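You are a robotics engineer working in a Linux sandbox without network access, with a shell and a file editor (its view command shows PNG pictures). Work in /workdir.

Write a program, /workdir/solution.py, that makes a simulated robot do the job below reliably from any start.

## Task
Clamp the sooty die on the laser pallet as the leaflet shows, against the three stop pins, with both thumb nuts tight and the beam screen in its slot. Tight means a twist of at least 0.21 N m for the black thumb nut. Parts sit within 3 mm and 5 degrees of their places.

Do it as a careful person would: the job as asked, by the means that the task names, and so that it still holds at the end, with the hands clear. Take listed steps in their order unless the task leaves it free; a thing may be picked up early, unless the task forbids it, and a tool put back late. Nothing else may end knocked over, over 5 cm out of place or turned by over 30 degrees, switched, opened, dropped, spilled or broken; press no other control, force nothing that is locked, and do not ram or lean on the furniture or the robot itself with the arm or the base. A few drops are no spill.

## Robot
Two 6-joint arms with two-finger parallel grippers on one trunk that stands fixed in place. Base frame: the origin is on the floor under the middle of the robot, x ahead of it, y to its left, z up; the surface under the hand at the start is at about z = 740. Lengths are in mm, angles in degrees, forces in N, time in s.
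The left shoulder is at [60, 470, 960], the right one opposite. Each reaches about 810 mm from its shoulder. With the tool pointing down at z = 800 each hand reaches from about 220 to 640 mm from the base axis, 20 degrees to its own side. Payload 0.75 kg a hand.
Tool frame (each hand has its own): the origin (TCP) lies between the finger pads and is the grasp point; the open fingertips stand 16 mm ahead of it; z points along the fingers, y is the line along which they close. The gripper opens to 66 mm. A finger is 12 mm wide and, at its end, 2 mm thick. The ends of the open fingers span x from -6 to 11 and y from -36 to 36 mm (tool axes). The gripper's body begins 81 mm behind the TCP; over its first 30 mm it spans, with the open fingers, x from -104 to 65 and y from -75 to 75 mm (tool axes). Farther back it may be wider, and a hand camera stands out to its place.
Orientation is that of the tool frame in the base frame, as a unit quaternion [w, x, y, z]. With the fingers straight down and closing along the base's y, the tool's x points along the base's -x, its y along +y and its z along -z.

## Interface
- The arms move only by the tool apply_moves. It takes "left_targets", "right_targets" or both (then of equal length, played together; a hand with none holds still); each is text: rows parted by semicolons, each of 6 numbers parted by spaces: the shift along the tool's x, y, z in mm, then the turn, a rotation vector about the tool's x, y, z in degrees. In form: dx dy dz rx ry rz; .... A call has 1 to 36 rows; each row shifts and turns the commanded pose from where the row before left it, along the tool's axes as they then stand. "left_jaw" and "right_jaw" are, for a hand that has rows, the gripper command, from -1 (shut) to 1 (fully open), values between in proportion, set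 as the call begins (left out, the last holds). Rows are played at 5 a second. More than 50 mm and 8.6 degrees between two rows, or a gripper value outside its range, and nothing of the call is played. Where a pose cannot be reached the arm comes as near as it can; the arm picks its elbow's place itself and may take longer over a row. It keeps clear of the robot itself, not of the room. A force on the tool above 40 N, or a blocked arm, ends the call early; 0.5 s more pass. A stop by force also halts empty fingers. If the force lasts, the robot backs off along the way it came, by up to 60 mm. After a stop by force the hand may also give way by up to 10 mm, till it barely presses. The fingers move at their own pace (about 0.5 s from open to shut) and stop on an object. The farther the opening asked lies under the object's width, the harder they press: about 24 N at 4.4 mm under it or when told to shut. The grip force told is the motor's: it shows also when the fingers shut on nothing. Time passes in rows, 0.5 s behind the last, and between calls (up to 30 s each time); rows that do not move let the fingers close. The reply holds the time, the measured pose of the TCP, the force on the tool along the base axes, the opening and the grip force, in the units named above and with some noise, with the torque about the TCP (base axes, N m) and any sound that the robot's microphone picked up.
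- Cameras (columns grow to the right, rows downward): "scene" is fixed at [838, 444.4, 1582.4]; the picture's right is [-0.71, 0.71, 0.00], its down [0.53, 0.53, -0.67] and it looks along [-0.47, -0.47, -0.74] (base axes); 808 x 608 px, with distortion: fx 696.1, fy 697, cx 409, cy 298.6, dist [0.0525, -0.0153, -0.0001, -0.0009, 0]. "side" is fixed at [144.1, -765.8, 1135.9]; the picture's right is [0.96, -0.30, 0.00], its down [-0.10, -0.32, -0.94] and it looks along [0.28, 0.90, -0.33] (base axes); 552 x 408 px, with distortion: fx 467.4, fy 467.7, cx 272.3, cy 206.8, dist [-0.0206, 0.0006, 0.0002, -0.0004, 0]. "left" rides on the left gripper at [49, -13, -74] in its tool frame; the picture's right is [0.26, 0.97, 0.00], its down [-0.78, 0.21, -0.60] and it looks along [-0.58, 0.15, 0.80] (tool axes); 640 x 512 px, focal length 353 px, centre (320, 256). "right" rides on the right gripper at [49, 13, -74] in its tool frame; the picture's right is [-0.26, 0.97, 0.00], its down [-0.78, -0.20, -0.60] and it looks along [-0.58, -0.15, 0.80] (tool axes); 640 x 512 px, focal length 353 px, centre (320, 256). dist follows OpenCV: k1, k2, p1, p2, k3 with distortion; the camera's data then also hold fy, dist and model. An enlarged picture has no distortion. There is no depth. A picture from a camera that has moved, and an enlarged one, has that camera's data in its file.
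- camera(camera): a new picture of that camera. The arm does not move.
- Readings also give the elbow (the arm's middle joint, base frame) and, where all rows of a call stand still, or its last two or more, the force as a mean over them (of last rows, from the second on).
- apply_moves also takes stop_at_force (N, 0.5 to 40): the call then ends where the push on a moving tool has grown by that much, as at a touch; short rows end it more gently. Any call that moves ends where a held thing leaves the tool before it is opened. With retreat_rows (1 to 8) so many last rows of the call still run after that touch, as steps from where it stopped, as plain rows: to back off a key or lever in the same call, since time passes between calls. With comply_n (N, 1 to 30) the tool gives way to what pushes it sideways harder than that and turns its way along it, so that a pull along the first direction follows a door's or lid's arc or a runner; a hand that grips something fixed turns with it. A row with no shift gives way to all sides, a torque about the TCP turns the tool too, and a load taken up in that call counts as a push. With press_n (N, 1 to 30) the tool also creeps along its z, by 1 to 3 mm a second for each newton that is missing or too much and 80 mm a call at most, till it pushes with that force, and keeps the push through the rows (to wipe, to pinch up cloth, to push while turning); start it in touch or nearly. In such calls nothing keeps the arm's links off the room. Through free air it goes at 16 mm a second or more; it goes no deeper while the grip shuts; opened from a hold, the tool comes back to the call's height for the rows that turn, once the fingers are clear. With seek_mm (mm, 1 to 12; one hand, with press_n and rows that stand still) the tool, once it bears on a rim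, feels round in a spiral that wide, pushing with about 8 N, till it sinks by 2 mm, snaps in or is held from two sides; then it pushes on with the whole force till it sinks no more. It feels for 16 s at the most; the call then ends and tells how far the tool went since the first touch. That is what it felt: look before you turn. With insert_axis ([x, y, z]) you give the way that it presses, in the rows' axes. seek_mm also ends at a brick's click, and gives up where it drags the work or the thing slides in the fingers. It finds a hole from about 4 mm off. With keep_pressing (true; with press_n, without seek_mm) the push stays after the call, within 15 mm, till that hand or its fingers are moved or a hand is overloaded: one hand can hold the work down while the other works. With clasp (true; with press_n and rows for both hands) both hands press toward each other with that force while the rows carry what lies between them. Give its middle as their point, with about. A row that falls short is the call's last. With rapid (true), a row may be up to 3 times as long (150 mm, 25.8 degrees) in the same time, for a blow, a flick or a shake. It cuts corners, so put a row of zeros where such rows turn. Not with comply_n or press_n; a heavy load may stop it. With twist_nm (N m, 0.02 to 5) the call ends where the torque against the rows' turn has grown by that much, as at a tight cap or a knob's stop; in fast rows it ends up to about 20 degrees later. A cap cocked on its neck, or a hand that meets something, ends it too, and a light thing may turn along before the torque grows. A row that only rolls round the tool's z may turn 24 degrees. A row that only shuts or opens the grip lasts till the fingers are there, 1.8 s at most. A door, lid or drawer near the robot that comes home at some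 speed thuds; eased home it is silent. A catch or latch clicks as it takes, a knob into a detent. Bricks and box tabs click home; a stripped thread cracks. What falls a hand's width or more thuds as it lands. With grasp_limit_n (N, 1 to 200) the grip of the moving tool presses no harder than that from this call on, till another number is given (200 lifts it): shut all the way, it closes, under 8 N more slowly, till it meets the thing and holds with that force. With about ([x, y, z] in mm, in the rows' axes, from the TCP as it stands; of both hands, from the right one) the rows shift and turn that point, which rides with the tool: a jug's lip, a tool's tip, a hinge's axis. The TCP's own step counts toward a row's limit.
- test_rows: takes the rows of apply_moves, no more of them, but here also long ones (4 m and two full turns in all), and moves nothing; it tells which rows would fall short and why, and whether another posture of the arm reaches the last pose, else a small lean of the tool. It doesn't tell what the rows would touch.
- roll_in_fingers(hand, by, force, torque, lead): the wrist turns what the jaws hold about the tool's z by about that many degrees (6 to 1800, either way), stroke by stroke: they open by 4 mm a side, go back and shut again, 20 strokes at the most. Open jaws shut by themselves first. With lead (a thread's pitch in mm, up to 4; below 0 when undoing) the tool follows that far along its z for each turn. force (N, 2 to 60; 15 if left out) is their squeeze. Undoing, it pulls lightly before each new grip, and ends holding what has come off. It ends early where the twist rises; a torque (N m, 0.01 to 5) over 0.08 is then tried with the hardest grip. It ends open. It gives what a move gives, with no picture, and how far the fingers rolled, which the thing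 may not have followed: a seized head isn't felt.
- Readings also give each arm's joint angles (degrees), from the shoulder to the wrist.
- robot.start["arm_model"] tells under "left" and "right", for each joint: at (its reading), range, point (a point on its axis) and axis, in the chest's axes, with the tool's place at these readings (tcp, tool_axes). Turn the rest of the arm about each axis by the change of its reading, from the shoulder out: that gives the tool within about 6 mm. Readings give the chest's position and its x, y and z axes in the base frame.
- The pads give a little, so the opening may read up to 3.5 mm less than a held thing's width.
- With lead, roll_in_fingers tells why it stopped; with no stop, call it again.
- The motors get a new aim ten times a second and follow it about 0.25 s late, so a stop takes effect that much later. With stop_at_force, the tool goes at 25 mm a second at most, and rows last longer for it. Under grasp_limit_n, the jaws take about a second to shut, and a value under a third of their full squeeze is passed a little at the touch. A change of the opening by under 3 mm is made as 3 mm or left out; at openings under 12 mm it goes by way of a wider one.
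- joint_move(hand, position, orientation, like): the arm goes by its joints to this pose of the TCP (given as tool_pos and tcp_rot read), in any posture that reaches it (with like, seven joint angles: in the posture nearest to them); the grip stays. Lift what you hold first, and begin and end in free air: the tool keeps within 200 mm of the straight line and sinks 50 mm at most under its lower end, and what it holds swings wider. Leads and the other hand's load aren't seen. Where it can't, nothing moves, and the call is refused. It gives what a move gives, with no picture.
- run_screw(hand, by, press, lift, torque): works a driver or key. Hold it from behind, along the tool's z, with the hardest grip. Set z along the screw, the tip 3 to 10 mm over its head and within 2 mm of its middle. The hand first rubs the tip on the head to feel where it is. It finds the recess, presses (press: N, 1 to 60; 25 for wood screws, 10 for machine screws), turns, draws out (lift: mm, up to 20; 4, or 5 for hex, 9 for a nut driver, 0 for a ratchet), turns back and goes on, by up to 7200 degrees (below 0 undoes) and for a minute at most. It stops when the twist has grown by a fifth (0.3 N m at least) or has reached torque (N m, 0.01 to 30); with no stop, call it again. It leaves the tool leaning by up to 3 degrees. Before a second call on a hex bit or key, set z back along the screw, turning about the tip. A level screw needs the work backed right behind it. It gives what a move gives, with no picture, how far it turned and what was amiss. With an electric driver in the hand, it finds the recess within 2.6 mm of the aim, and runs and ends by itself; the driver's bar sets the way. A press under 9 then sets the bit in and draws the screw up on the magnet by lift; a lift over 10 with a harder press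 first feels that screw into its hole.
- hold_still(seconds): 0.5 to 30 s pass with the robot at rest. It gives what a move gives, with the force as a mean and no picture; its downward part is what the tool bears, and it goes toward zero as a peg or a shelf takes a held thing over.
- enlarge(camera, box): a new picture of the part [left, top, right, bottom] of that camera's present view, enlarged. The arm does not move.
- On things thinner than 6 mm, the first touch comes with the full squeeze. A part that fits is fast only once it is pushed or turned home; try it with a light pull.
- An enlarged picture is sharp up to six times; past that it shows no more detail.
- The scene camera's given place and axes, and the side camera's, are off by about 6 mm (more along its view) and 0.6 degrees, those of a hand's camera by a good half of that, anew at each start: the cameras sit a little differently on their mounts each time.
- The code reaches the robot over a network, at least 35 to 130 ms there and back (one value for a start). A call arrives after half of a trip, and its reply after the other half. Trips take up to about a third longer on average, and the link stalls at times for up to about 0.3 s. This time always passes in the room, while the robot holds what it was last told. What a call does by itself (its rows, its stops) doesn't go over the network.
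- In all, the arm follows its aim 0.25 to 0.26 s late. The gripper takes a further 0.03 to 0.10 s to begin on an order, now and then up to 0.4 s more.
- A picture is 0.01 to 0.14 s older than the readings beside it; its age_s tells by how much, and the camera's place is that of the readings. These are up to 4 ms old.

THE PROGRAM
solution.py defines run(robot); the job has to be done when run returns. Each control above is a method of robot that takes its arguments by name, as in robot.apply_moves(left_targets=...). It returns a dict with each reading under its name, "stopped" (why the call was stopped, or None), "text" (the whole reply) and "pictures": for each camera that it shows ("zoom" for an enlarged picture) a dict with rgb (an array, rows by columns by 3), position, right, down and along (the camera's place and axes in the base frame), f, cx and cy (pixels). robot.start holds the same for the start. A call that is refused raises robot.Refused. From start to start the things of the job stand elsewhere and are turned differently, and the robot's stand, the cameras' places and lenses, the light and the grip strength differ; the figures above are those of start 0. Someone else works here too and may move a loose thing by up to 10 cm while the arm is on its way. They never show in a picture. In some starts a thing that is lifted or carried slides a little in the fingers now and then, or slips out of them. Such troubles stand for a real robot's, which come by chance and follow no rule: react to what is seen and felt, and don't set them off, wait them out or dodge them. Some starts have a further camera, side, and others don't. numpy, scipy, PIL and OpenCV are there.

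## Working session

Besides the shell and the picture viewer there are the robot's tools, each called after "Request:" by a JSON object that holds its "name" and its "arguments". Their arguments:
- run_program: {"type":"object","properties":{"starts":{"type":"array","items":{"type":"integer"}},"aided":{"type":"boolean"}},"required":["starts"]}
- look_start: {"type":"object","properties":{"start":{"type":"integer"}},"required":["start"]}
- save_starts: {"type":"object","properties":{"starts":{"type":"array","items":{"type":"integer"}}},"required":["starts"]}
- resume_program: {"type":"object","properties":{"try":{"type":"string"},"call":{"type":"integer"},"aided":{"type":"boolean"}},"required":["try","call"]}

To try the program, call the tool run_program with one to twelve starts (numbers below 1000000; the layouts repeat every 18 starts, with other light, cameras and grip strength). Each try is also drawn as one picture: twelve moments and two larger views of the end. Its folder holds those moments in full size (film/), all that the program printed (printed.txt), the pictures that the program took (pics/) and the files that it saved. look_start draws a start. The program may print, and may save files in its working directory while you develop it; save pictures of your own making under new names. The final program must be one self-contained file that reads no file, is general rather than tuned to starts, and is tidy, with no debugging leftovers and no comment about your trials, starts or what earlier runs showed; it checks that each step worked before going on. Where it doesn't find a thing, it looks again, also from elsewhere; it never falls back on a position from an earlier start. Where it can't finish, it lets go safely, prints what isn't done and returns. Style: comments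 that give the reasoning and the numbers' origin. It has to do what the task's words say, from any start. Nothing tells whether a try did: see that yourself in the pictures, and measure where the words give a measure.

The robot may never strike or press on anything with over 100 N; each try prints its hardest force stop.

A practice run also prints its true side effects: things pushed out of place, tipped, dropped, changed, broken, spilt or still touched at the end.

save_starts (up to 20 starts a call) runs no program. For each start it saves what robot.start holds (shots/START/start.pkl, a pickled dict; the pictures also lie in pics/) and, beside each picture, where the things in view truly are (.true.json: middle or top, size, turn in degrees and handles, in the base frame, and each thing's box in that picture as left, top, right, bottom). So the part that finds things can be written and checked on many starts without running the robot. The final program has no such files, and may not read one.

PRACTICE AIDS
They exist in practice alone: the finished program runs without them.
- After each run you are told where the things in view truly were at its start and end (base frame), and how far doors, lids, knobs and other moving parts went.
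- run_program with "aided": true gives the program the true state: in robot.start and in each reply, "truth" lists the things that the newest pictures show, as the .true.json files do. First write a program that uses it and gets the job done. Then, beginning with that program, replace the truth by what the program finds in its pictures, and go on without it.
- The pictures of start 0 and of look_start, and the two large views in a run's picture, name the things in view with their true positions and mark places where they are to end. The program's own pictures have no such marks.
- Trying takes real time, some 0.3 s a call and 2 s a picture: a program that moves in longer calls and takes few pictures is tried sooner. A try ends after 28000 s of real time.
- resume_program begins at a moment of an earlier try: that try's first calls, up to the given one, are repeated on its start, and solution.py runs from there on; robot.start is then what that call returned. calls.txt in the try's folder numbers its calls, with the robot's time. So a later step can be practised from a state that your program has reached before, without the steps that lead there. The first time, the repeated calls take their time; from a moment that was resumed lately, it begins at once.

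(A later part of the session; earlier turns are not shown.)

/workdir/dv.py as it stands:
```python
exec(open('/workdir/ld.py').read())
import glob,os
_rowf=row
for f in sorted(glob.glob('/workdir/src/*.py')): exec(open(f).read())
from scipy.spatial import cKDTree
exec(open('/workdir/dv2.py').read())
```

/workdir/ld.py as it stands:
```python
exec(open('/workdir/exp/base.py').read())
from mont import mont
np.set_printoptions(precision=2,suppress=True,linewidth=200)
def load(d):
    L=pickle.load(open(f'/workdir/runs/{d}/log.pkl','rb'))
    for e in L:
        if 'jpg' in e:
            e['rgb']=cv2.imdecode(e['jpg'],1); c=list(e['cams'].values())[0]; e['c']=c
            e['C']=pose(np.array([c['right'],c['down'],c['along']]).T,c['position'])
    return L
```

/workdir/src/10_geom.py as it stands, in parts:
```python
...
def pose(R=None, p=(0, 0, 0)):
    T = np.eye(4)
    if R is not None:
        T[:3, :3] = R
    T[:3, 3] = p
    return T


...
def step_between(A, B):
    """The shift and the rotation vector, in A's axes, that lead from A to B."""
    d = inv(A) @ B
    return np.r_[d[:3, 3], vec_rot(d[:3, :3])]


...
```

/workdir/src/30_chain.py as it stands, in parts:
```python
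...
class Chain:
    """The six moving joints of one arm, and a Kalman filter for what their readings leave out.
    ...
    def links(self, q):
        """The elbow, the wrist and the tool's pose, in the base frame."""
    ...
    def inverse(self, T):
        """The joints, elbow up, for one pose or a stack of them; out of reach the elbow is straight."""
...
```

```bash
cd /workdir; cat exp/e3.py | head -70; echo ------; cat exp/e4.py | head -50; grep -c . runs/003_start0/printed.txt; head -c 1500 runs/003_start0/printed.txt
```

```text
def run(robot):
    b=Bot(robot)
    try: main(robot,b)
    finally: b.dump()
def main(robot,b):
    G={'left':pose(down(-50,10,-50),[480,90,900]),'right':pose(down(20,0,0),[400,-250,900])}
    b.go(**G,hold=0); b.log[-1]['tag']='go'
    def call(tag,rows,**k):
        # rows: list of (left pose, right pose)
        txt={h:[] for h in SG}
        for r_ in rows:
            for h in SG:
                txt[h].append(' '.join('%.4f'%v for v in row(b.cmd[h],r_[h]))); b.cmd[h]=r_[h]
        r=robot.apply_moves(**{h+'_targets':';'.join(txt[h]) for h in SG},**k); b.rec('move',r,tag=tag)
    def at(d): return {h:pose(G[h][:3,:3],G[h][:3,3]+d) for h in SG}
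    for i in range(5): b.rec('move',robot.hold_still(seconds=0.5),tag='hold')
    for i in range(3): b.rec('move',robot.hold_still(seconds=3),tag='hold3')
    for i in range(6): call('zero',[at(np.zeros(3))])
    for ax in (2,0,1):
        for d in list(-np.arange(1,17)*0.5)+list(-8+np.arange(1,17)*0.5): call('ax%d'%ax,[at(np.eye(3)[ax]*d)])
    q={h:ik(h,G[h]) for h in SG}
    for j in range(6):
        for d in list(np.arange(1,9)*0.12)+list(0.96-np.arange(1,9)*0.12):
            call('j%d'%j,[{h:fk(h,q[h]+np.eye(6)[j]*d*(3 if j==1 else 1)) for h in SG}])
    band=np.array([.15,.7,.3,.12,.25,.25])
    rng=np.random.default_rng(0)
    for k in range(8):
        call('away',[at(rng.normal(size=3)*10)]*2)
        call('back',[at(np.zeros(3))]*2)
        call('dither',[{h:fk(h,q[h]+band*a*(-1)**i) for h in SG} for i,a in enumerate([2,2,1.8,1.8,1.6,1.6,1.4,1.4,1.2,1.2,1,1,0])] if k%2 else
             [{h:fk(h,q[h]+band*a*(-1)**(i//2)) for h in SG} for i,a in enumerate([1.6,1.6,1.5,1.5,1.4,1.4,1.3,1.3,1.2,1.2,1.1,1.1,1,1,.9,.9,0])],rapid=True)
        call('zero2',[at(np.zeros(3))])
    b.dump()
------
def down(yaw=0,tilt=0,az=0): return rot_z(az)@rot_y(-tilt)@rot_z(-az)@rot_z(yaw)@rot_y(180)
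def setup(robot):
    tr=robot.start['truth']; P=np.array([t for t in tr if t['name']=='laser pallet'][0]['centre']); P[2]=772
    arms={h:Arm(robot,h) for h in('left','right')}
    for a in arms.values(): a.base=shift(*-P)
    for a in arms.values():
        T=pose(down(0),[300,-a.sign*400,1000]); q=a.inverse(T); a.follow(list(np.linspace(a.q,q,10)[1:]))
        qq=Rotation.from_matrix(T[:3,:3]).as_quat()
        r=robot.joint_move(hand=a.side,position=[float(x) for x in T[:3,3]],orientation=[float(x) for x in qq[[3,0,1,2]]]); a._read(r); note('joint_move',q-a.q,'was',a.aim-q); a.aim=q; a.goal=q
    return arms,P,tr
def swing(a,T):
    q=a.joints_for(T); n=int(np.abs(q-a.goal).max()/7)+2
    a.follow(list(np.linspace(a.goal,q,n+1)[1:]))
def calib(a):
    az=heading(-a.base[:3,3]-a.shoulder)
    for k,(yaw,tilt,z) in enumerate([(0,10,170),(-70,20,140),(70,5,150),(0,30,130)]):
        R=down(az+yaw,tilt,az); ray=R@a.mount[:3,:3]@[0,-.38,1]; swing(a,pose(R,ray/ray[2]*(z+70)-R@a.mount[:3,3]))
        if k==0: a.find_fingers(); a.grip(66)
        a.calibrate(a.look())
def measure(a,kind,T,doubt,tag,others=()):
    v=a.look(); a.calibrate(v,[(kind.shape,T)]); z=a.look(T[:3,3],3.2*kind.half.max())
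    f=locate([z,v],kind.shape,T,doubt,others); note('measure',tag,f.share,f.count,step_between(T,f.pose),np.sqrt(np.diag(f.spread))); snap(tag,z,[(kind.shape,f.pose)]); snap(tag,v,[(kind.shape,f.pose),(FIXTURE,np.eye(4))],[(kind.shape,f.pose)]*0); return f.pose
def in_hand(a,kind,H,tag):
    z=a.look((a.tool@H)[:3,3],3.2*kind.half.max()); T=a.tool
    f=locate([z],kind.shape,T@H,(2,2,2,3,3,3)); H2=inv(T)@f.pose; note('in hand',tag,f.share,f.count,step_between(H,H2),'pos',H2[:3,3],np.sqrt(np.diag(f.spread)),'w',a.opening); snap(tag,z,[(kind.shape,f.pose)]); return H2
def state(a,tag): note(tag,'tool',a.tool[:3,3],'goal',a.true_pose(a.goal)[:3,3],'F',a.force,'w',a.opening)
def pick(a,kind,T,G,w):
    """G(T): tool pose"""
    a.grip(w+20); swing(a,shift(z=110)@G(T)); a.glide([shift(z=55)@G(T)])
    T=measure(a,kind,T,(2,2,1,1,1,2),'before')
    a.glide([shift(z=30)@G(T)]); a.settle(shift(z=30)@G(T),(0,0,10),1.0)
    a.glide([G(T)],pace=6); a.settle(G(T),(0,0,10),0.7)
    T=measure(a,kind,T,(1,1,1,1,1,2),'at'); a.settle(G(T),(0,0,10),0.7)
    state(a,'pre'); a.grip(0); state(a,'shut'); a.grip(0); state(a,'shut'); H=in_hand(a,kind,inv(a.tool)@T,'shut')
    a.glide([shift(z=30)@G(T)],pace=8,rest=False); a.glide([shift(z=110)@G(T)]); state(a,'up')
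    return in_hand(a,kind,H,'lifted')
def place(a,kind,H,S,depth,off=(0,0)):
    swing(a,shift(z=100)@S@inv(H)); a.glide([shift(z=depth+8)@S@inv(H)],pace=15)
    foot=apply(H,(0,0,-kind.half[2]))
    v=a.look(); a.calibrate(v,[(kind.shape,a.tool@H)]); snap('hover',v,[(FIXTURE,np.eye(4))],[(kind.shape,a.tool@H)]); H=in_hand(a,kind,H,'hover')
    if kind.round:
        T=a.tool@H; S=pose(shortest_turn(T[:3,2],UP)@T[:3,:3],S[:3,3])
    G=shift(*off)@S@inv(H)
    a.settle(shift(z=depth+3)@G,foot,0.4,1.0,0.5,12)
    for z in np.arange(depth+1,-9,-2.):
        a.follow([a.joints_for(shift(z=z)@G)],rest=False,learn=False); note('down',z,apply(a.tool,foot)-apply(S,(0,0,-kind.half[2])),a.force)
    H=in_hand(a,kind,H,'pressed'); note('seat',step_between(S,a.tool@H))
    a.follow([a.q],learn=False); state(a,'relaxed'); a.grip(a.opening+10); state(a,'open')
    a.glide([shift(z=45)@a.tool],pace=8); T=measure(a,kind,S,(1,1,2,2,2,2),'placed')
    a.glide([shift(z=60)@a.tool])
68
start wall 0.0 t 0.0 [328.5, 133.0, 1018.8] [0.57 0.34 0.  ] [0.2, 0.3, -0.1] [51.5, 14.7, 0.0, 78.4, 0.0, 87.6, 51.4] None ['scene', 'right', 'left', 'side']
zero wall 0.8 t 0.8 [328.2, 133.3, 1018.8] [0.69 0.46 0.  ] [-3.6, 2.9, -2.6] [51.5, 14.7, 0.0, 78.4, 0.0, 87.8, 51.4] None []
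zero wall 1.5 t 1.6 [328.3, 133.2, 1019.0] [0.69 0.46 0.  ] [-3.7, 3.3, -3.2] [51.5, 14.8, 0.0, 78.4, 0.0, 87.8, 51.4] None []
zero wall 2.1 t 2.4 [328.3, 133.2, 1019.1] [0.69 0.46 0.  ] [-1.9, 2.7, -1.2] [51.5, 14.8, 0.0, 78.3, 0.0, 87.8, 51.4] None []
t: 2.4
left_tool_pos: [328.3, 133.2, 1019.1]
left_tcp_rot: [-0.004, 0.0, 1.0, 0.006]
left_wrist_force: [-1.9, 2.7, -1.2]
left_mean force: [-2.42, 3.43, -2.35]
left_torque: [-0.12, -0.06, 0.0]
left_gripper_width: 65.9
left_gripper_force: 0.0
left_joint angles: [51.5, 14.8, 0.0, 78.3, 0.0, 87.8, 51.4]
left_elbow: [143.0, 365.2, 1234.9]
right_tool_pos: [317.2, -157.0, 1073.1]
right_tcp_rot: [-0.004, -0.001, 1.0, -0.005]
right_wrist_force: [-2.5, -1.9, -2.4]
right_mean force: [-1.9, -2.62, -2.47]
right_torque: [0.12, -0.05, 0.02]
right_gripper_width: 65.9
right_gripper_force: 0.1
right_joint angles: [50.6, 9.6, 0.0, 75.2, 0.0, 96.0, 50.5]
right_elbow: [129.0, -386.2, 1246.1]
left joints allow a turn about the tool's z of: [220.0, -120.0]
chest position: [-0.1, -0.0, 959.8]
chest axes: [[1.0, 0.0, 0.0], [0.0, 1.0, 0.0], [0.0, 0.0, 1.0]]
dict_keys(['stopped', 'text', 't', 'left_tool_pos', 'left_tcp_rot', 'left_wrist_force', 'left_mean force', 'left_tor
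```

```bash
cd /workdir; cat > t40.py <<'E'
exec(open('dv.py').read())
import pickle
L=pickle.load(open('runs/004_start5/log.pkl','rb'))
print(len(L)); print({k:(v if not hasattr(v,'shape') else v.shape) for k,v in L[20].items() if k!='text'})
E
python t40.py; sed -n 1,60p exp/base.py
```

```text
48
{'stopped': None, 't': 21.9, 'left_tool_pos': [393.1, 254.4, 955.6], 'left_tcp_rot': [0.023, 0.003, 1.0, -0.001], 'left_wrist_force': [-0.2, -0.6, -3.3], 'left_torque': [-0.08, -0.05, 0.03], 'left_gripper_width': 65.9, 'left_gripper_force': 0.1, 'left_joint angles': [33.6, 8.6, 0.0, 99.4, -1.4, 69.9, 33.6], 'left_elbow': [146.0, 413.0, 1247.9], 'right_tool_pos': [391.1, -255.4, 953.2], 'right_tcp_rot': [0.016, -0.005, 1.0, 0.005], 'right_wrist_force': [0.7, 0.8, -3.8], 'right_torque': [-0.05, 0.2, -0.06], 'right_gripper_width': 65.9, 'right_gripper_force': 0.1, 'right_joint angles': [33.2, 8.6, 0.0, 99.9, -0.5, 69.7, 32.8], 'right_elbow': [147.0, -413.1, 1247.8], "left joints allow a turn about the tool's z of": [200.0, -140.0], "right joints allow a turn about the tool's z of": [140.0, -200.0], 'chest position': [0.0, 0.2, 959.8], 'chest axes': [[1.0, 0.0, 0.0], [0.0, 1.0, 0.0], [0.0, 0.0, 1.0]], 'truth': [{'name': 'stop pin', 'centre': [412.0, 391.0, 771.0], 'size': [16.0, 16.0, 38.0], 'yaw': 115.0, 'tilt': 0, 'foot_top_z': [752.0, 790.0]}, {'name': 'stop pin', 'centre': [431.0, 329.0, 771.0], 'size': [16.0, 16.0, 38.0], 'yaw': 105.0, 'tilt': 0, 'foot_top_z': [752.0, 790.0]}, {'name': 'stop pin', 'centre': [479.0, 248.0, 771.0], 'size': [16.0, 16.0, 38.0], 'yaw': 59.0, 'tilt': 0, 'foot_top_z': [752.0, 790.0]}, {'name': 'sooty die', 'centre': [394.0, -148.0, 761.0], 'size': [84.0, 48.0, 18.0], 'yaw': -90.0, 'tilt': 0, 'foot_top_z': [752.0, 770.0]}, {'name': 'rest bar', 'centre':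 [521.0, 335.0, 750.0], 'size': [12.0, 44.0, 21.0], 'yaw': 145.0, 'tilt': 0, 'foot_top_z': [740.0, 761.0]}, {'name': 'heel post', 'centre': [440.0, 377.0, 779.0], 'size': [18.0, 18.0, 53.0], 'yaw': -172.0, 'tilt': 0, 'foot_top_z': [752.0, 805.0]}, {'name': 'strap clamp', 'centre': [310.0, -15.0, 766.0], 'size': [78.0, 24.0, 12.0], 'yaw': -90.0, 'tilt': 0, 'foot_top_z': [760.0, 772.0]}, {'name': 'rest bar', 'centre': [469.0, 427.0, 750.0], 'size': [12.0, 44.0, 21.0], 'yaw': -26.0, 'tilt': 0, 'foot_top_z': [740.0, 761.0]}, {'name': 'heel post', 'centre': [378.0, 431.0, 767.0], 'size': [18.0, 18.0, 53.0], 'yaw': -103.0, 'tilt': 0, 'foot_top_z': [740.0, 793.0]}, {'name': 'strap clamp', 'centre': [310.0, -148.0, 766.0], 'size': [78.0, 24.0, 12.0], 'yaw': -90.0, 'tilt': 0, 'foot_top_z': [760.0, 772.0]}, {'name': 'beam screen', 'centre': [472.0, -148.0, 787.0], 'size': [120.0, 6.0, 70.0], 'yaw': -90.0, 'tilt': 0, 'foot_top_z': [752.0, 822.0]}, {'name': 'black thumb nut', 'centre': [277.0, 194.0, 759.0], 'size': [29.0, 29.0, 15.0], 'yaw': 42.0, 'tilt': 0, 'foot_top_z': [752.0, 767.0]}, {'name': 'black thumb nut', 'centre': [329.0, 116.0, 759.0], 'size': [29.0, 29.0, 15.0], 'yaw': 25.0, 'tilt': 0, 'foot_top_z': [752.0, 767.0]}, {'name': 'laser pallet', 'centre': [424.0, 80.0, 794.0], 'size': [240.0, 125.0, 83.0], 'yaw': -90.0, 'tilt': 0, 'foot_top_z': [752.0, 835.0]}, {'name': 'cream kit board', 'centre': [382.0, 80.0, 754.0], 'size': [640.0, 235.0, 28.0], 'yaw': -90.0, 'tilt': 0, 'foot_top_z': [740.0, 768.0]}, {'name': 'blue t-shirt', 'centre': [593.0, -421.0, 786.0], 'corners': [[476.0, -467.0, 750.0], [679.0, -509.0, 808.0], [695.0, -326.0, 755.0], [498.0, -341.0, 745.0]], 'top_z': 881.0, 'own_corners': [[636.0, -323.0, 742.0], [617.0, -355.0, 741.0], [553.0, -324.0, 771.0], [567.0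, -325.0, 744.0]], 'lies_open': 0.12, 'neck': [572.0, -480.0, 819.0]}], 'opts': {}, 'kind': 'move', 'cmd': {'left': array([[ -1.  ,   0.01,   0.06, 395.34],
       [  0.01,   1.  ,  -0.02, 254.34],
       [ -0.06,  -0.02,  -1.  , 964.53],
       [  0.  ,   0.  ,   0.  ,   1.  ]]), 'right': array([[  -1.  ,   -0.01,    0.06,  395.34],
       [  -0.01,    1.  ,    0.02, -254.34],
       [  -0.06,    0.02,   -1.  ,  964.53],
       [   0.  ,    0.  ,    0.  ,    1.  ]])}, 'wall': 18.82033109664917, 'cams': {}, 'n': 21}
import numpy as np, cv2, time, pickle
from scipy.spatial.transform import Rotation as Rot
D=np.pi/180
def q2R(q): return Rot.from_quat([q[1],q[2],q[3],q[0]]).as_matrix()
def Rx(a): c,s=np.cos(a*D),np.sin(a*D); return np.array([[1,0,0],[0,c,-s],[0,s,c]])
def Ry(a): c,s=np.cos(a*D),np.sin(a*D); return np.array([[c,0,s],[0,1,0],[-s,0,c]])
def Rz(a): c,s=np.cos(a*D),np.sin(a*D); return np.array([[c,-s,0],[s,c,0],[0,0,1]])
def pose(R,p):
    T=np.eye(4); T[:3,:3]=R; T[:3,3]=p; return T
def inv(T): return pose(T[:3,:3].T,-T[:3,:3].T@T[:3,3])
SG={'left':-1,'right':1}
LT=199.7
def fk(side,q):
    s=SG[side]; A=Rz(s*q[0]); B=A@Ry(q[1]+q[2]); R=B@Rz(s*q[3])@Ry(q[4])@Rz(s*q[5])
    p=np.array([60,-s*470,960.])+A@Ry(q[1])@[59.55,0,300]+B[:,2]*300+R[:,2]*LT
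    return pose(R,p)
def ik(side,T,near=None):
    s=SG[side]; w=T[:3,3]-T[:3,2]*LT-[60,-s*470,960.]
    az=np.arctan2(w[1],w[0])/D; r=np.hypot(w[0],w[1]); d=np.hypot(r,w[2]); a=np.hypot(59.55,300); b=300
    if d>a+b-0.01: return None
    bend=np.arccos((d*d-a*a-b*b)/(2*a*b))/D; off=np.arctan2(59.55,300)/D
    up=np.arctan2(r,w[2])/D-np.arccos((a*a+d*d-b*b)/(2*a*d))/D
    q1=up-off; q2=bend+off
    M=(Rz(az)@Ry(q1+q2)).T@T[:3,:3]
    q4=np.arccos(np.clip(M[2,2],-1,1))/D; q3=np.arctan2(M[1,2],M[0,2])/D; q5=np.arctan2(M[2,1],-M[2,0])/D
    return np.array([s*az,q1,q2,s*q3,q4,s*q5])
def joints(r,side):
    j=r[side+'_joint angles']; return np.array([j[0],j[1]]+list(j[3:]))
def tool(r,side): return pose(q2R(r[side+'_tcp_rot']),r[side+'_tool_pos'])
def row(A,B):
    d=inv(A)@B; return np.r_[d[:3,3],Rot.from_matrix(d[:3,:3]).as_rotvec(degrees=True)]
def down(yaw=0,tilt=0,az=0):
    return Rz(az)@Ry(-tilt)@Rz(-az)@Rz(yaw)@Ry(180)
class Bot:
    def __init__(s,robot):
        s.r=robot; s.last=robot.start; s.log=[]; s.t0=time.time()
        s.cmd={h:tool(robot.start,h) for h in SG}; s.n=0
    def rec(s,kind,r,**k):
        e={a:b for a,b in r.items() if a not in('pictures',)}; e.update(k); e['kind']=kind; e['cmd']={h:s.cmd[h].copy() for h in SG}; e['wall']=time.time()-s.t0
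        e['cams']={c:{a:b for a,b in p.items() if a!='rgb'} for c,p in r.get('pictures',{}).items()}
        s.n+=1; e['n']=s.n; s.log.append(e)
    def go(s,hold=0,jaw={},**tg):
        opts={k:tg.pop(k) for k in list(tg) if k not in SG}
        qs={h:(ik(h,s.cmd[h]), ik(h,t) if np.ndim(t)==2 else np.array(t,float)) for h,t in tg.items()}
        for n in range(1,37):
            P={h:[s.cmd[h]]+[fk(h,a+(b-a)*(i+1)/n) for i in range(n)] for h,(a,b) in qs.items()}
            rows={h:np.array([row(p[i],p[i+1]) for i in range(n)]+[np.zeros(6)]*hold) for h,p in P.items()}
            if all(np.linalg.norm(x[:,:3],axis=1).max()<40 and np.linalg.norm(x[:,3:],axis=1).max()<8.4 for x in rows.values()): break
        kw={h+'_targets':';'.join(' '.join('%.4f'%v for v in x) for x in rows[h]) for h in rows}
        for h,j in jaw.items(): kw[h+'_jaw']=j
        r=s.r.apply_moves(**kw,**opts)
        for h in P: s.cmd[h]=P[h][-1]
        s.last=r; s.rec('move',r,opts=opts)
        if r['stopped']: print('STOPPED',r['stopped'])
        return r
    def pic(s,cam,box=None,**k):
        r=s.r.camera(camera=cam) if box is None else s.r.enlarge(camera=cam,box=box)
        s.rec('pic',r,cam=cam,read={a:b for a,b in s.last.items() if a!='pictures'},**k)
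        p=r['pictures'][cam if box is None else 'zoom']; s.log[-1]['jpg']=cv2.imencode('.png',p['rgb'])[1]
        return p
```

```bash
cd /workdir; cat > t40.py <<'E'
exec(open('dv.py').read())
import pickle,sys
from scipy.optimize import least_squares
def fine(ch,r,side):
    w,x,y,z=r[side+'_tcp_rot']; T=pose(Rotation.from_quat((x,y,z,w)).as_matrix(),r[side+'_tool_pos'])
    q0=ch.inverse(T); j=np.delete(r[side+'_joint angles'],2)
    def res(q):
        e,_,F=ch.links(q); s=step_between(F,T)
        return np.r_[(e-r[side+'_elbow'])/0.03,s[:3]/0.03,s[3:]/0.033,(q-j)/0.03]
    o=least_squares(res,q0); return q0,o.x,o.fun
if __name__=='__main__':
  L=pickle.load(open('runs/006_start%s/log.pkl'%sys.argv[1],'rb'))
  side=sys.argv[2]; ch=Chain(1 if side=='right' else -1)
  R=[]
  for e in L:
    q0,q,f=fine(ch,e,side); u=ch.inverse(e['cmd'][side]); R.append(f)
    if 'u0' not in globals(): u0=u
    if e['tag'] in sys.argv[3:]: print('%-6s %6.1f'%(e['tag'],e['t']),'u',np.round(u-u0,2),'q',np.round(q-u0,2),'q0-q',np.round(q0-q,2))
  print(np.mean(R,0)*.03); print(np.std(R,0)*.03)
E
python t40.py 5 left go hold hold3 zero j0 j1 j2 j4
```

```text
Traceback (most recent call last):
  File "/workdir/t40.py", line 12, in <module>
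    L=pickle.load(open('runs/006_start%s/log.pkl'%sys.argv[1],'rb'))
                  ~~~~^^^^^^^^^^^^^^^^^^^^^^^^^^^^^^^^^^^^^^^^^^^^^
FileNotFoundError: [Errno 2] No such file or directory: 'runs/006_start5/log.pkl'
```

```bash
cd /workdir; grep -l "dither" runs/*/solution.py; ls runs/*/log.pkl; ls runs/007_start5 runs/008_start0 | head -20
```

```text
runs/006_start0/solution.py
runs/006_start5/solution.py
runs/007_start5/solution.py
runs/004_start0/log.pkl
runs/004_start13/log.pkl
runs/004_start5/log.pkl
runs/005_start11/log.pkl
runs/005_start12/log.pkl
runs/005_start7/log.pkl
runs/007_start5/log.pkl
runs/007_start5:
calls.txt
film
film.png
log.pkl
pics
printed.txt
solution.py

runs/008_start0:
calls.txt
film
film.png
pics
printed.txt
s001_before.jpg
s002_before.jpg
s003_at.jpg
s004_at.jpg
s005_shut.jpg
```

```bash
cd /workdir; sed -i 's/006_start/007_start/' t40.py; python t40.py 5 left go hold hold3 zero j0 j1 j2 j4
```

```text
go        2.1 u [0. 0. 0. 0. 0. 0.] q [-0.07 -0.72  0.62 -0.43  0.54  0.81] q0-q [ 0.01 -0.1   0.18 -0.01 -0.19  0.03]
hold      3.2 u [0. 0. 0. 0. 0. 0.] q [-0.05 -0.55  0.43 -0.27  0.42  0.52] q0-q [ 0.07 -0.07  0.12 -0.19 -0.13  0.05]
hold      4.2 u [0. 0. 0. 0. 0. 0.] q [-0.05 -0.55  0.43 -0.27  0.39  0.52] q0-q [ 0.07 -0.03  0.06 -0.19 -0.07  0.05]
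hold      5.3 u [0. 0. 0. 0. 0. 0.] q [-0.04 -0.55  0.44 -0.25  0.33  0.52] q0-q [ 0.09 -0.09  0.16 -0.25 -0.17  0.09]
hold      6.4 u [0. 0. 0. 0. 0. 0.] q [ 0.08 -0.49  0.34 -0.55  0.39  0.62] q0-q [-0.02 -0.11  0.2   0.05 -0.21 -0.01]
hold      7.4 u [0. 0. 0. 0. 0. 0.] q [ 0.08 -0.49  0.33 -0.55  0.36  0.62] q0-q [-0.02 -0.08  0.15  0.05 -0.15 -0.01]
hold3    11.0 u [0. 0. 0. 0. 0. 0.] q [ 0.08 -0.48  0.32 -0.49  0.26  0.62] q0-q [-0.04 -0.    0.01  0.11 -0.01 -0.05]
hold3    14.6 u [0. 0. 0. 0. 0. 0.] q [ 0.08 -0.46  0.33 -0.43  0.17  0.55] q0-q [-0.02  0.06 -0.1   0.05  0.09  0.03]
hold3    18.2 u [0. 0. 0. 0. 0. 0.] q [ 0.08 -0.46  0.38 -0.42  0.09  0.55] q0-q [-0.02  0.08 -0.14  0.04  0.14  0.04]
zero     18.9 u [ 0.  0.  0.  0. -0. -0.] q [ 0.09 -0.36  0.21 -0.43  0.23  0.56] q0-q [-0.02  0.   -0.01  0.05  0.01  0.04]
zero     19.7 u [ 0.  0.  0.  0. -0. -0.] q [ 0.09 -0.36  0.25 -0.46  0.26  0.56] q0-q [-0.03 -0.05  0.1   0.07 -0.1   0.02]
zero     20.5 u [ 0.  0.  0.  0. -0. -0.] q [ 0.09 -0.36  0.25 -0.46  0.26  0.56] q0-q [-0.03 -0.05  0.1   0.07 -0.1   0.02]
zero     21.3 u [ 0.  0.  0.  0. -0. -0.] q [ 0.09 -0.36  0.26 -0.44  0.23  0.56] q0-q [-0.02 -0.04  0.07  0.06 -0.07  0.03]
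zero     22.1 u [ 0.  0.  0.  0. -0. -0.] q [ 0.09 -0.36  0.28 -0.44  0.21  0.56] q0-q [-0.02 -0.03  0.06  0.06 -0.07  0.03]
zero     22.9 u [ 0.  0.  0.  0. -0. -0.] q [ 0.09 -0.36  0.28 -0.42  0.2   0.54] q0-q [-0.06 -0.07  0.13  0.17 -0.13 -0.07]
j0       99.2 u [ 0.12  0.    0.    0.    0.   -0.  ] q [ 0.15  1.19 -0.72 -0.33  0.56  0.46] q0-q [-0.03 -0.14  0.25  0.09 -0.25 -0.11]
j0      100.0 u [ 0.24  0.    0.    0.   -0.   -0.  ] q [ 0.19  1.19 -0.72 -0.35  0.55  0.41] q0-q [ 0.05 -0.07  0.13 -0.14 -0.12  0.12]
j0      100.8 u [ 0.36  0.    0.    0.   -0.   -0.  ] q [ 0.39  1.12 -0.65 -0.53  0.5   0.42] q0-q [ 0.   -0.12  0.22 -0.   -0.23  0.03]
j0      101.6 u [ 0.48  0.    0.    0.    0.   -0.  ] q [ 0.4   1.12 -0.69 -0.43  0.53  0.23] q0-q [ 0.03 -0.11  0.2  -0.1  -0.21  0.1 ]
j0      102.4 u [ 0.6  0.   0.   0.   0.  -0. ] q [ 0.53  1.17 -0.79 -0.44  0.62  0.24] q0-q [-0.01 -0.18  0.34  0.03 -0.35  0.04]
j0      103.2 u [ 0.72  0.    0.   -0.    0.   -0.  ] q [ 0.61  1.08 -0.64 -0.52  0.47  0.24] q0-q [-0.04 -0.08  0.15  0.1  -0.16 -0.02]
j0      104.0 u [ 0.84  0.    0.   -0.    0.   -0.  ] q [ 0.72  0.98 -0.5  -0.32  0.29  0.19] q0-q [ 0.05  0.06 -0.09 -0.12  0.08  0.08]
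j0      104.8 u [ 0.96  0.    0.   -0.   -0.   -0.  ] q [ 0.73  0.98 -0.52 -0.2   0.31  0.08] q0-q [ 0.07  0.15 -0.28 -0.2   0.28  0.12]
j0      105.5 u [ 0.84  0.    0.   -0.    0.   -0.  ] q [ 0.73  0.98 -0.53 -0.17  0.31 -0.05] q0-q [ 0.05  0.04 -0.06 -0.13  0.04  0.05]
j0      106.3 u [ 0.72  0.    0.   -0.    0.   -0.  ] q [ 0.74  0.98 -0.53 -0.1   0.31 -0.06] q0-q [ 0.08  0.03 -0.05 -0.21  0.03  0.09]
j0      107.1 u [ 0.6  0.   0.   0.   0.  -0. ] q [ 0.71  0.97 -0.54 -0.14  0.34 -0.11] q0-q [ 0.02 -0.01  0.02 -0.03 -0.04  0.02]
j0      107.9 u [ 0.48  0.    0.    0.    0.   -0.  ] q [ 0.68  0.97 -0.54 -0.23  0.35 -0.11] q0-q [-0.02 -0.01  0.04  0.07 -0.06 -0.06]
j0      108.7 u [ 0.36  0.    0.    0.   -0.   -0.  ] q [ 0.43  0.96 -0.5  -0.05  0.3  -0.14] q0-q [ 0.04  0.    0.01 -0.1  -0.02  0.04]
j0      109.4 u [ 0.24  0.    0.    0.   -0.   -0.  ] q [ 0.36  0.96 -0.48 -0.27  0.31 -0.02] q0-q [-0.   -0.    0.01  0.   -0.03  0.1 ]
j0      110.2 u [ 0.12  0.    0.    0.    0.   -0.  ] q [ 0.34  0.95 -0.51 -0.55  0.36  0.34] q0-q [-0.04 -0.09  0.17  0.11 -0.18 -0.02]
j0      111.0 u [0. 0. 0. 0. 0. 0.] q [ 0.3   0.95 -0.51 -0.55  0.38  0.28] q0-q [-0.11 -0.03  0.07  0.28 -0.07 -0.11]
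j1      112.0 u [ 0.    0.36  0.    0.   -0.   -0.  ] q [ 0.16  0.93 -0.42 -0.28  0.31  0.11] q0-q [ 0.04  0.02 -0.02 -0.1  -0.    0.09]
j1      112.8 u [ 0.    0.72  0.   -0.    0.   -0.  ] q [ 0.15  0.92 -0.07 -0.24 -0.08  0.1 ] q0-q [ 0.01  0.03 -0.04 -0.01  0.03  0.02]
j1      113.5 u [-0.    1.08  0.    0.   -0.   -0.  ] q [ 0.16  0.92 -0.05 -0.27 -0.06  0.11] q0-q [ 0.04  0.03 -0.04 -0.11  0.02  0.09]
j1      114.3 u [ 0.    1.44  0.   -0.   -0.   -0.  ] q [ 0.18  1.19 -0.24 -0.44  0.4   0.15] q0-q [-0.04 -0.06  0.11  0.09 -0.12 -0.01]
j1      115.1 u [ 0.   1.8  0.  -0.   0.  -0. ] q [ 0.17  1.35 -0.22 -0.4   0.2   0.13] q0-q [-0.02 -0.04  0.07  0.05 -0.08  0.01]
j1      115.9 u [-0.    2.16  0.    0.   -0.   -0.  ] q [ 0.15  1.65 -0.04 -0.41 -0.03  0.14] q0-q [-0.01 -0.01  0.03  0.02 -0.05  0.04]
j1      116.7 u [-0.    2.52  0.   -0.    0.   -0.  ] q [ 0.07  1.87 -0.09 -0.19  0.1   0.07] q0-q [ 0.04 -0.    0.01 -0.09 -0.02  0.04]
j1      117.5 u [ 0.    2.88  0.    0.   -0.   -0.  ] q [ 0.1   2.35 -0.02 -0.29  0.29  0.05] q0-q [ 0.01 -0.01  0.02 -0.02 -0.04 -0.04]
j1      118.2 u [-0.    2.52  0.   -0.    0.   -0.  ] q [ 0.08  2.49 -0.17 -0.24  0.38  0.04] q0-q [ 0.03 -0.09  0.16 -0.06 -0.18 -0.02]
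j1      119.0 u [-0.    2.16  0.    0.   -0.   -0.  ] q [ 0.08  2.5  -0.24 -0.24  0.58  0.04] q0-q [ 0.02 -0.11  0.22 -0.03 -0.24 -0.05]
j1      119.8 u [ 0.   1.8  0.  -0.   0.  -0. ] q [ 0.07  2.5  -0.28 -0.16  0.63  0.07] q0-q [ 0.03 -0.03  0.06 -0.08 -0.06  0.03]
j1      120.6 u [ 0.    1.44  0.   -0.   -0.   -0.  ] q [ 0.06  2.5  -0.35 -0.32  0.36 -0.01] q0-q [ 0.01 -0.02  0.04 -0.01 -0.04 -0.  ]
j1      121.4 u [-0.    1.08  0.    0.   -0.   -0.  ] q [ 0.06  2.5  -0.83 -0.37  0.89 -0.01] q0-q [ 0.03 -0.04  0.07 -0.08 -0.08  0.06]
j1      122.2 u [ 0.    0.72  0.   -0.    0.   -0.  ] q [ 0.06  2.49 -0.88 -0.16  0.72 -0.09] q0-q [ 0.03  0.01 -0.03 -0.09  0.04  0.09]
j1      122.9 u [ 0.    0.36  0.    0.   -0.   -0.  ] q [ 0.05  2.37 -0.68 -0.26  0.45 -0.1 ] q0-q [ 0.02  0.    0.01 -0.06 -0.03  0.05]
j1      123.7 u [0. 0. 0. 0. 0. 0.] q [ 0.04  2.05 -0.64 -0.25  0.39 -0.11] q0-q [ 0.02 -0.02  0.04 -0.05 -0.05  0.04]
j2      124.5 u [ 0.    0.    0.12 -0.   -0.    0.  ] q [ 0.04  1.9  -0.52 -0.31  0.23 -0.1 ] q0-q [ 0.02 -0.06  0.11 -0.07 -0.11  0.06]
j2      125.3 u [ 0.    0.    0.24  0.   -0.   -0.  ] q [ 0.05  1.9  -0.43 -0.22  0.34 -0.11] q0-q [ 0.03 -0.05  0.09 -0.09 -0.09  0.06]
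j2      126.0 u [-0.    0.    0.36  0.   -0.   -0.  ] q [ 0.04  1.9  -0.46 -0.19  0.37 -0.05] q0-q [ 0.   -0.08  0.14 -0.01 -0.14  0.08]
j2      126.8 u [ 0.    0.    0.48  0.   -0.   -0.  ] q [ 0.03  1.88 -0.16 -0.27  0.3  -0.11] q0-q [-0.   -0.14  0.26  0.   -0.27 -0.01]
j2      127.6 u [ 0.   0.   0.6  0.  -0.   0. ] q [ 0.03  1.88 -0.17 -0.35  0.33 -0.1 ] q0-q [ 0.01 -0.13  0.23 -0.03 -0.24  0.03]
j2      128.4 u [-0.    0.    0.72  0.   -0.   -0.  ] q [ 0.04  1.76  0.35 -0.35  0.11 -0.09] q0-q [-0.02 -0.08  0.16  0.04 -0.17 -0.02]
j2      129.2 u [ 0.    0.    0.84  0.   -0.   -0.  ] q [ 0.05  1.75  0.39 -0.34  0.12 -0.09] q0-q [-0.01 -0.12  0.23  0.03 -0.24 -0.01]
j2      130.0 u [ 0.    0.    0.96 -0.   -0.   -0.  ] q [ 0.15  1.67  0.5  -0.6   0.12  0.17] q0-q [-0.12 -0.04  0.09  0.31 -0.1  -0.13]
j2      130.8 u [ 0.    0.    0.84  0.   -0.   -0.  ] q [ 0.16  1.67  0.46 -0.61  0.15  0.3 ] q0-q [-0.07 -0.01  0.02  0.18 -0.02 -0.01]
j2      131.5 u [-0.    0.    0.72  0.   -0.   -0.  ] q [ 0.16  1.67  0.43 -0.61  0.19  0.3 ] q0-q [-0.07 -0.02  0.03  0.18 -0.04 -0.01]
j2      132.3 u [ 0.   0.   0.6  0.  -0.   0. ] q [ 0.04  1.59  0.51 -0.38  0.21  0.21] q0-q [-0.    0.07 -0.13 -0.    0.13  0.02]
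j2      133.1 u [ 0.    0.    0.48  0.   -0.   -0.  ] q [ 0.05  1.58  0.46 -0.45  0.21  0.22] q0-q [ 0.03  0.05 -0.09 -0.1   0.09  0.1 ]
j2      133.9 u [-0.    0.    0.36  0.   -0.   -0.  ] q [ 0.06  1.59  0.14 -0.4   0.38  0.16] q0-q [ 0.02  0.06 -0.1  -0.05  0.1  -0.01]
j2      134.7 u [ 0.    0.    0.24  0.   -0.   -0.  ] q [ 0.06  1.58 -0.   -0.41  0.51  0.16] q0-q [ 0.02  0.07 -0.13 -0.04  0.13 -0.01]
j2      135.5 u [ 0.    0.    0.12 -0.   -0.    0.  ] q [ 0.06  1.58 -0.3  -0.27  0.62  0.19] q0-q [ 0.01 -0.01  0.03 -0.02 -0.04  0.01]
j2      136.2 u [0. 0. 0. 0. 0. 0.] q [ 0.06  1.58 -0.37 -0.33  0.65  0.19] q0-q [ 0.03  0.03 -0.06 -0.08  0.06  0.05]
j4      150.1 u [ 0.    0.    0.   -0.    0.12 -0.  ] q [ 0.04  1.45 -0.84 -0.23  0.55  0.12] q0-q [ 0.03 -0.11  0.2  -0.08 -0.21  0.09]
j4      151.1 u [ 0.    0.    0.    0.    0.24 -0.  ] q [ 0.14  1.35 -0.7  -0.48  0.53  0.2 ] q0-q [-0.04 -0.    0.01  0.09 -0.01  0.06]
j4      151.8 u [ 0.    0.    0.    0.    0.36 -0.  ] q [ 0.13  1.34 -0.65 -0.5   0.56  0.2 ] q0-q [-0.04 -0.07  0.13  0.11 -0.14  0.05]
j4      152.6 u [ 0.    0.    0.    0.    0.48 -0.  ] q [ 0.13  1.33 -0.6  -0.49  0.53  0.2 ] q0-q [-0.04 -0.07  0.13  0.1  -0.14  0.05]
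j4      153.4 u [ 0.   0.   0.  -0.   0.6 -0. ] q [ 0.12  1.23 -0.46 -0.39  0.48  0.18] q0-q [-0.06  0.01 -0.01  0.16  0.   -0.01]
j4      154.2 u [ 0.    0.    0.   -0.    0.72 -0.  ] q [ 0.12  1.22 -0.35 -0.37  0.58  0.18] q0-q [-0.06 -0.07  0.14  0.17 -0.15 -0.02]
j4      155.0 u [ 0.    0.    0.   -0.    0.84 -0.  ] q [ 0.12  1.22 -0.33 -0.31  0.58  0.13] q0-q [-0.06  0.01 -0.02  0.15  0.02 -0.07]
j4      155.8 u [ 0.    0.    0.   -0.    0.96 -0.  ] q [ 0.12  1.23 -0.35 -0.57  1.31  0.16] q0-q [-0.05 -0.02  0.04  0.12 -0.06 -0.  ]
j4      156.6 u [ 0.    0.    0.   -0.    0.84 -0.  ] q [ 0.13  1.22 -0.35 -0.47  1.34  0.15] q0-q [-0.05 -0.07  0.13  0.13 -0.15 -0.03]
j4      157.3 u [ 0.    0.    0.   -0.    0.72 -0.  ] q [ 0.13  1.22 -0.39 -0.47  1.34  0.15] q0-q [-0.05 -0.04  0.08  0.13 -0.09 -0.03]
j4      158.1 u [ 0.   0.   0.  -0.   0.6 -0. ] q [ 0.13  1.22 -0.49 -0.45  1.36  0.15] q0-q [-0.03 -0.06  0.11  0.07 -0.13  0.02]
j4      158.9 u [ 0.    0.    0.    0.    0.48 -0.  ] q [ 0.13  1.22 -0.54 -0.42  1.37  0.15] q0-q [-0.06 -0.06  0.12  0.17 -0.13 -0.05]
j4      159.7 u [ 0.    0.    0.    0.    0.36 -0.  ] q [ 0.13  1.21 -0.5  -0.45  0.58  0.19] q0-q [-0.04 -0.01  0.02  0.1  -0.02  0.05]
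j4      160.6 u [ 0.    0.    0.    0.    0.24 -0.  ] q [ 0.05  1.12 -0.3  -0.21  0.35  0.12] q0-q [ 0.07  0.03 -0.05 -0.18  0.03  0.16]
j4      161.3 u [ 0.    0.    0.   -0.    0.12 -0.  ] q [ 0.04  1.12 -0.34 -0.18  0.35  0.11] q0-q [ 0.08  0.06 -0.1  -0.21  0.09  0.17]
j4      162.1 u [0. 0. 0. 0. 0. 0.] q [ 0.04  1.12 -0.37 -0.18  0.35  0.11] q0-q [ 0.08  0.08 -0.15 -0.22  0.15  0.17]
[ 0.02 -0.03  0.03 -0.   -0.01  0.01 -0.01 -0.03 -0.02 -0.01  0.   -0.    0.02 -0.02  0.02]
[0.22 0.23 0.22 0.04 0.06 0.05 0.09 0.06 0.05 0.04 0.06 0.08 0.11 0.08 0.04]
```

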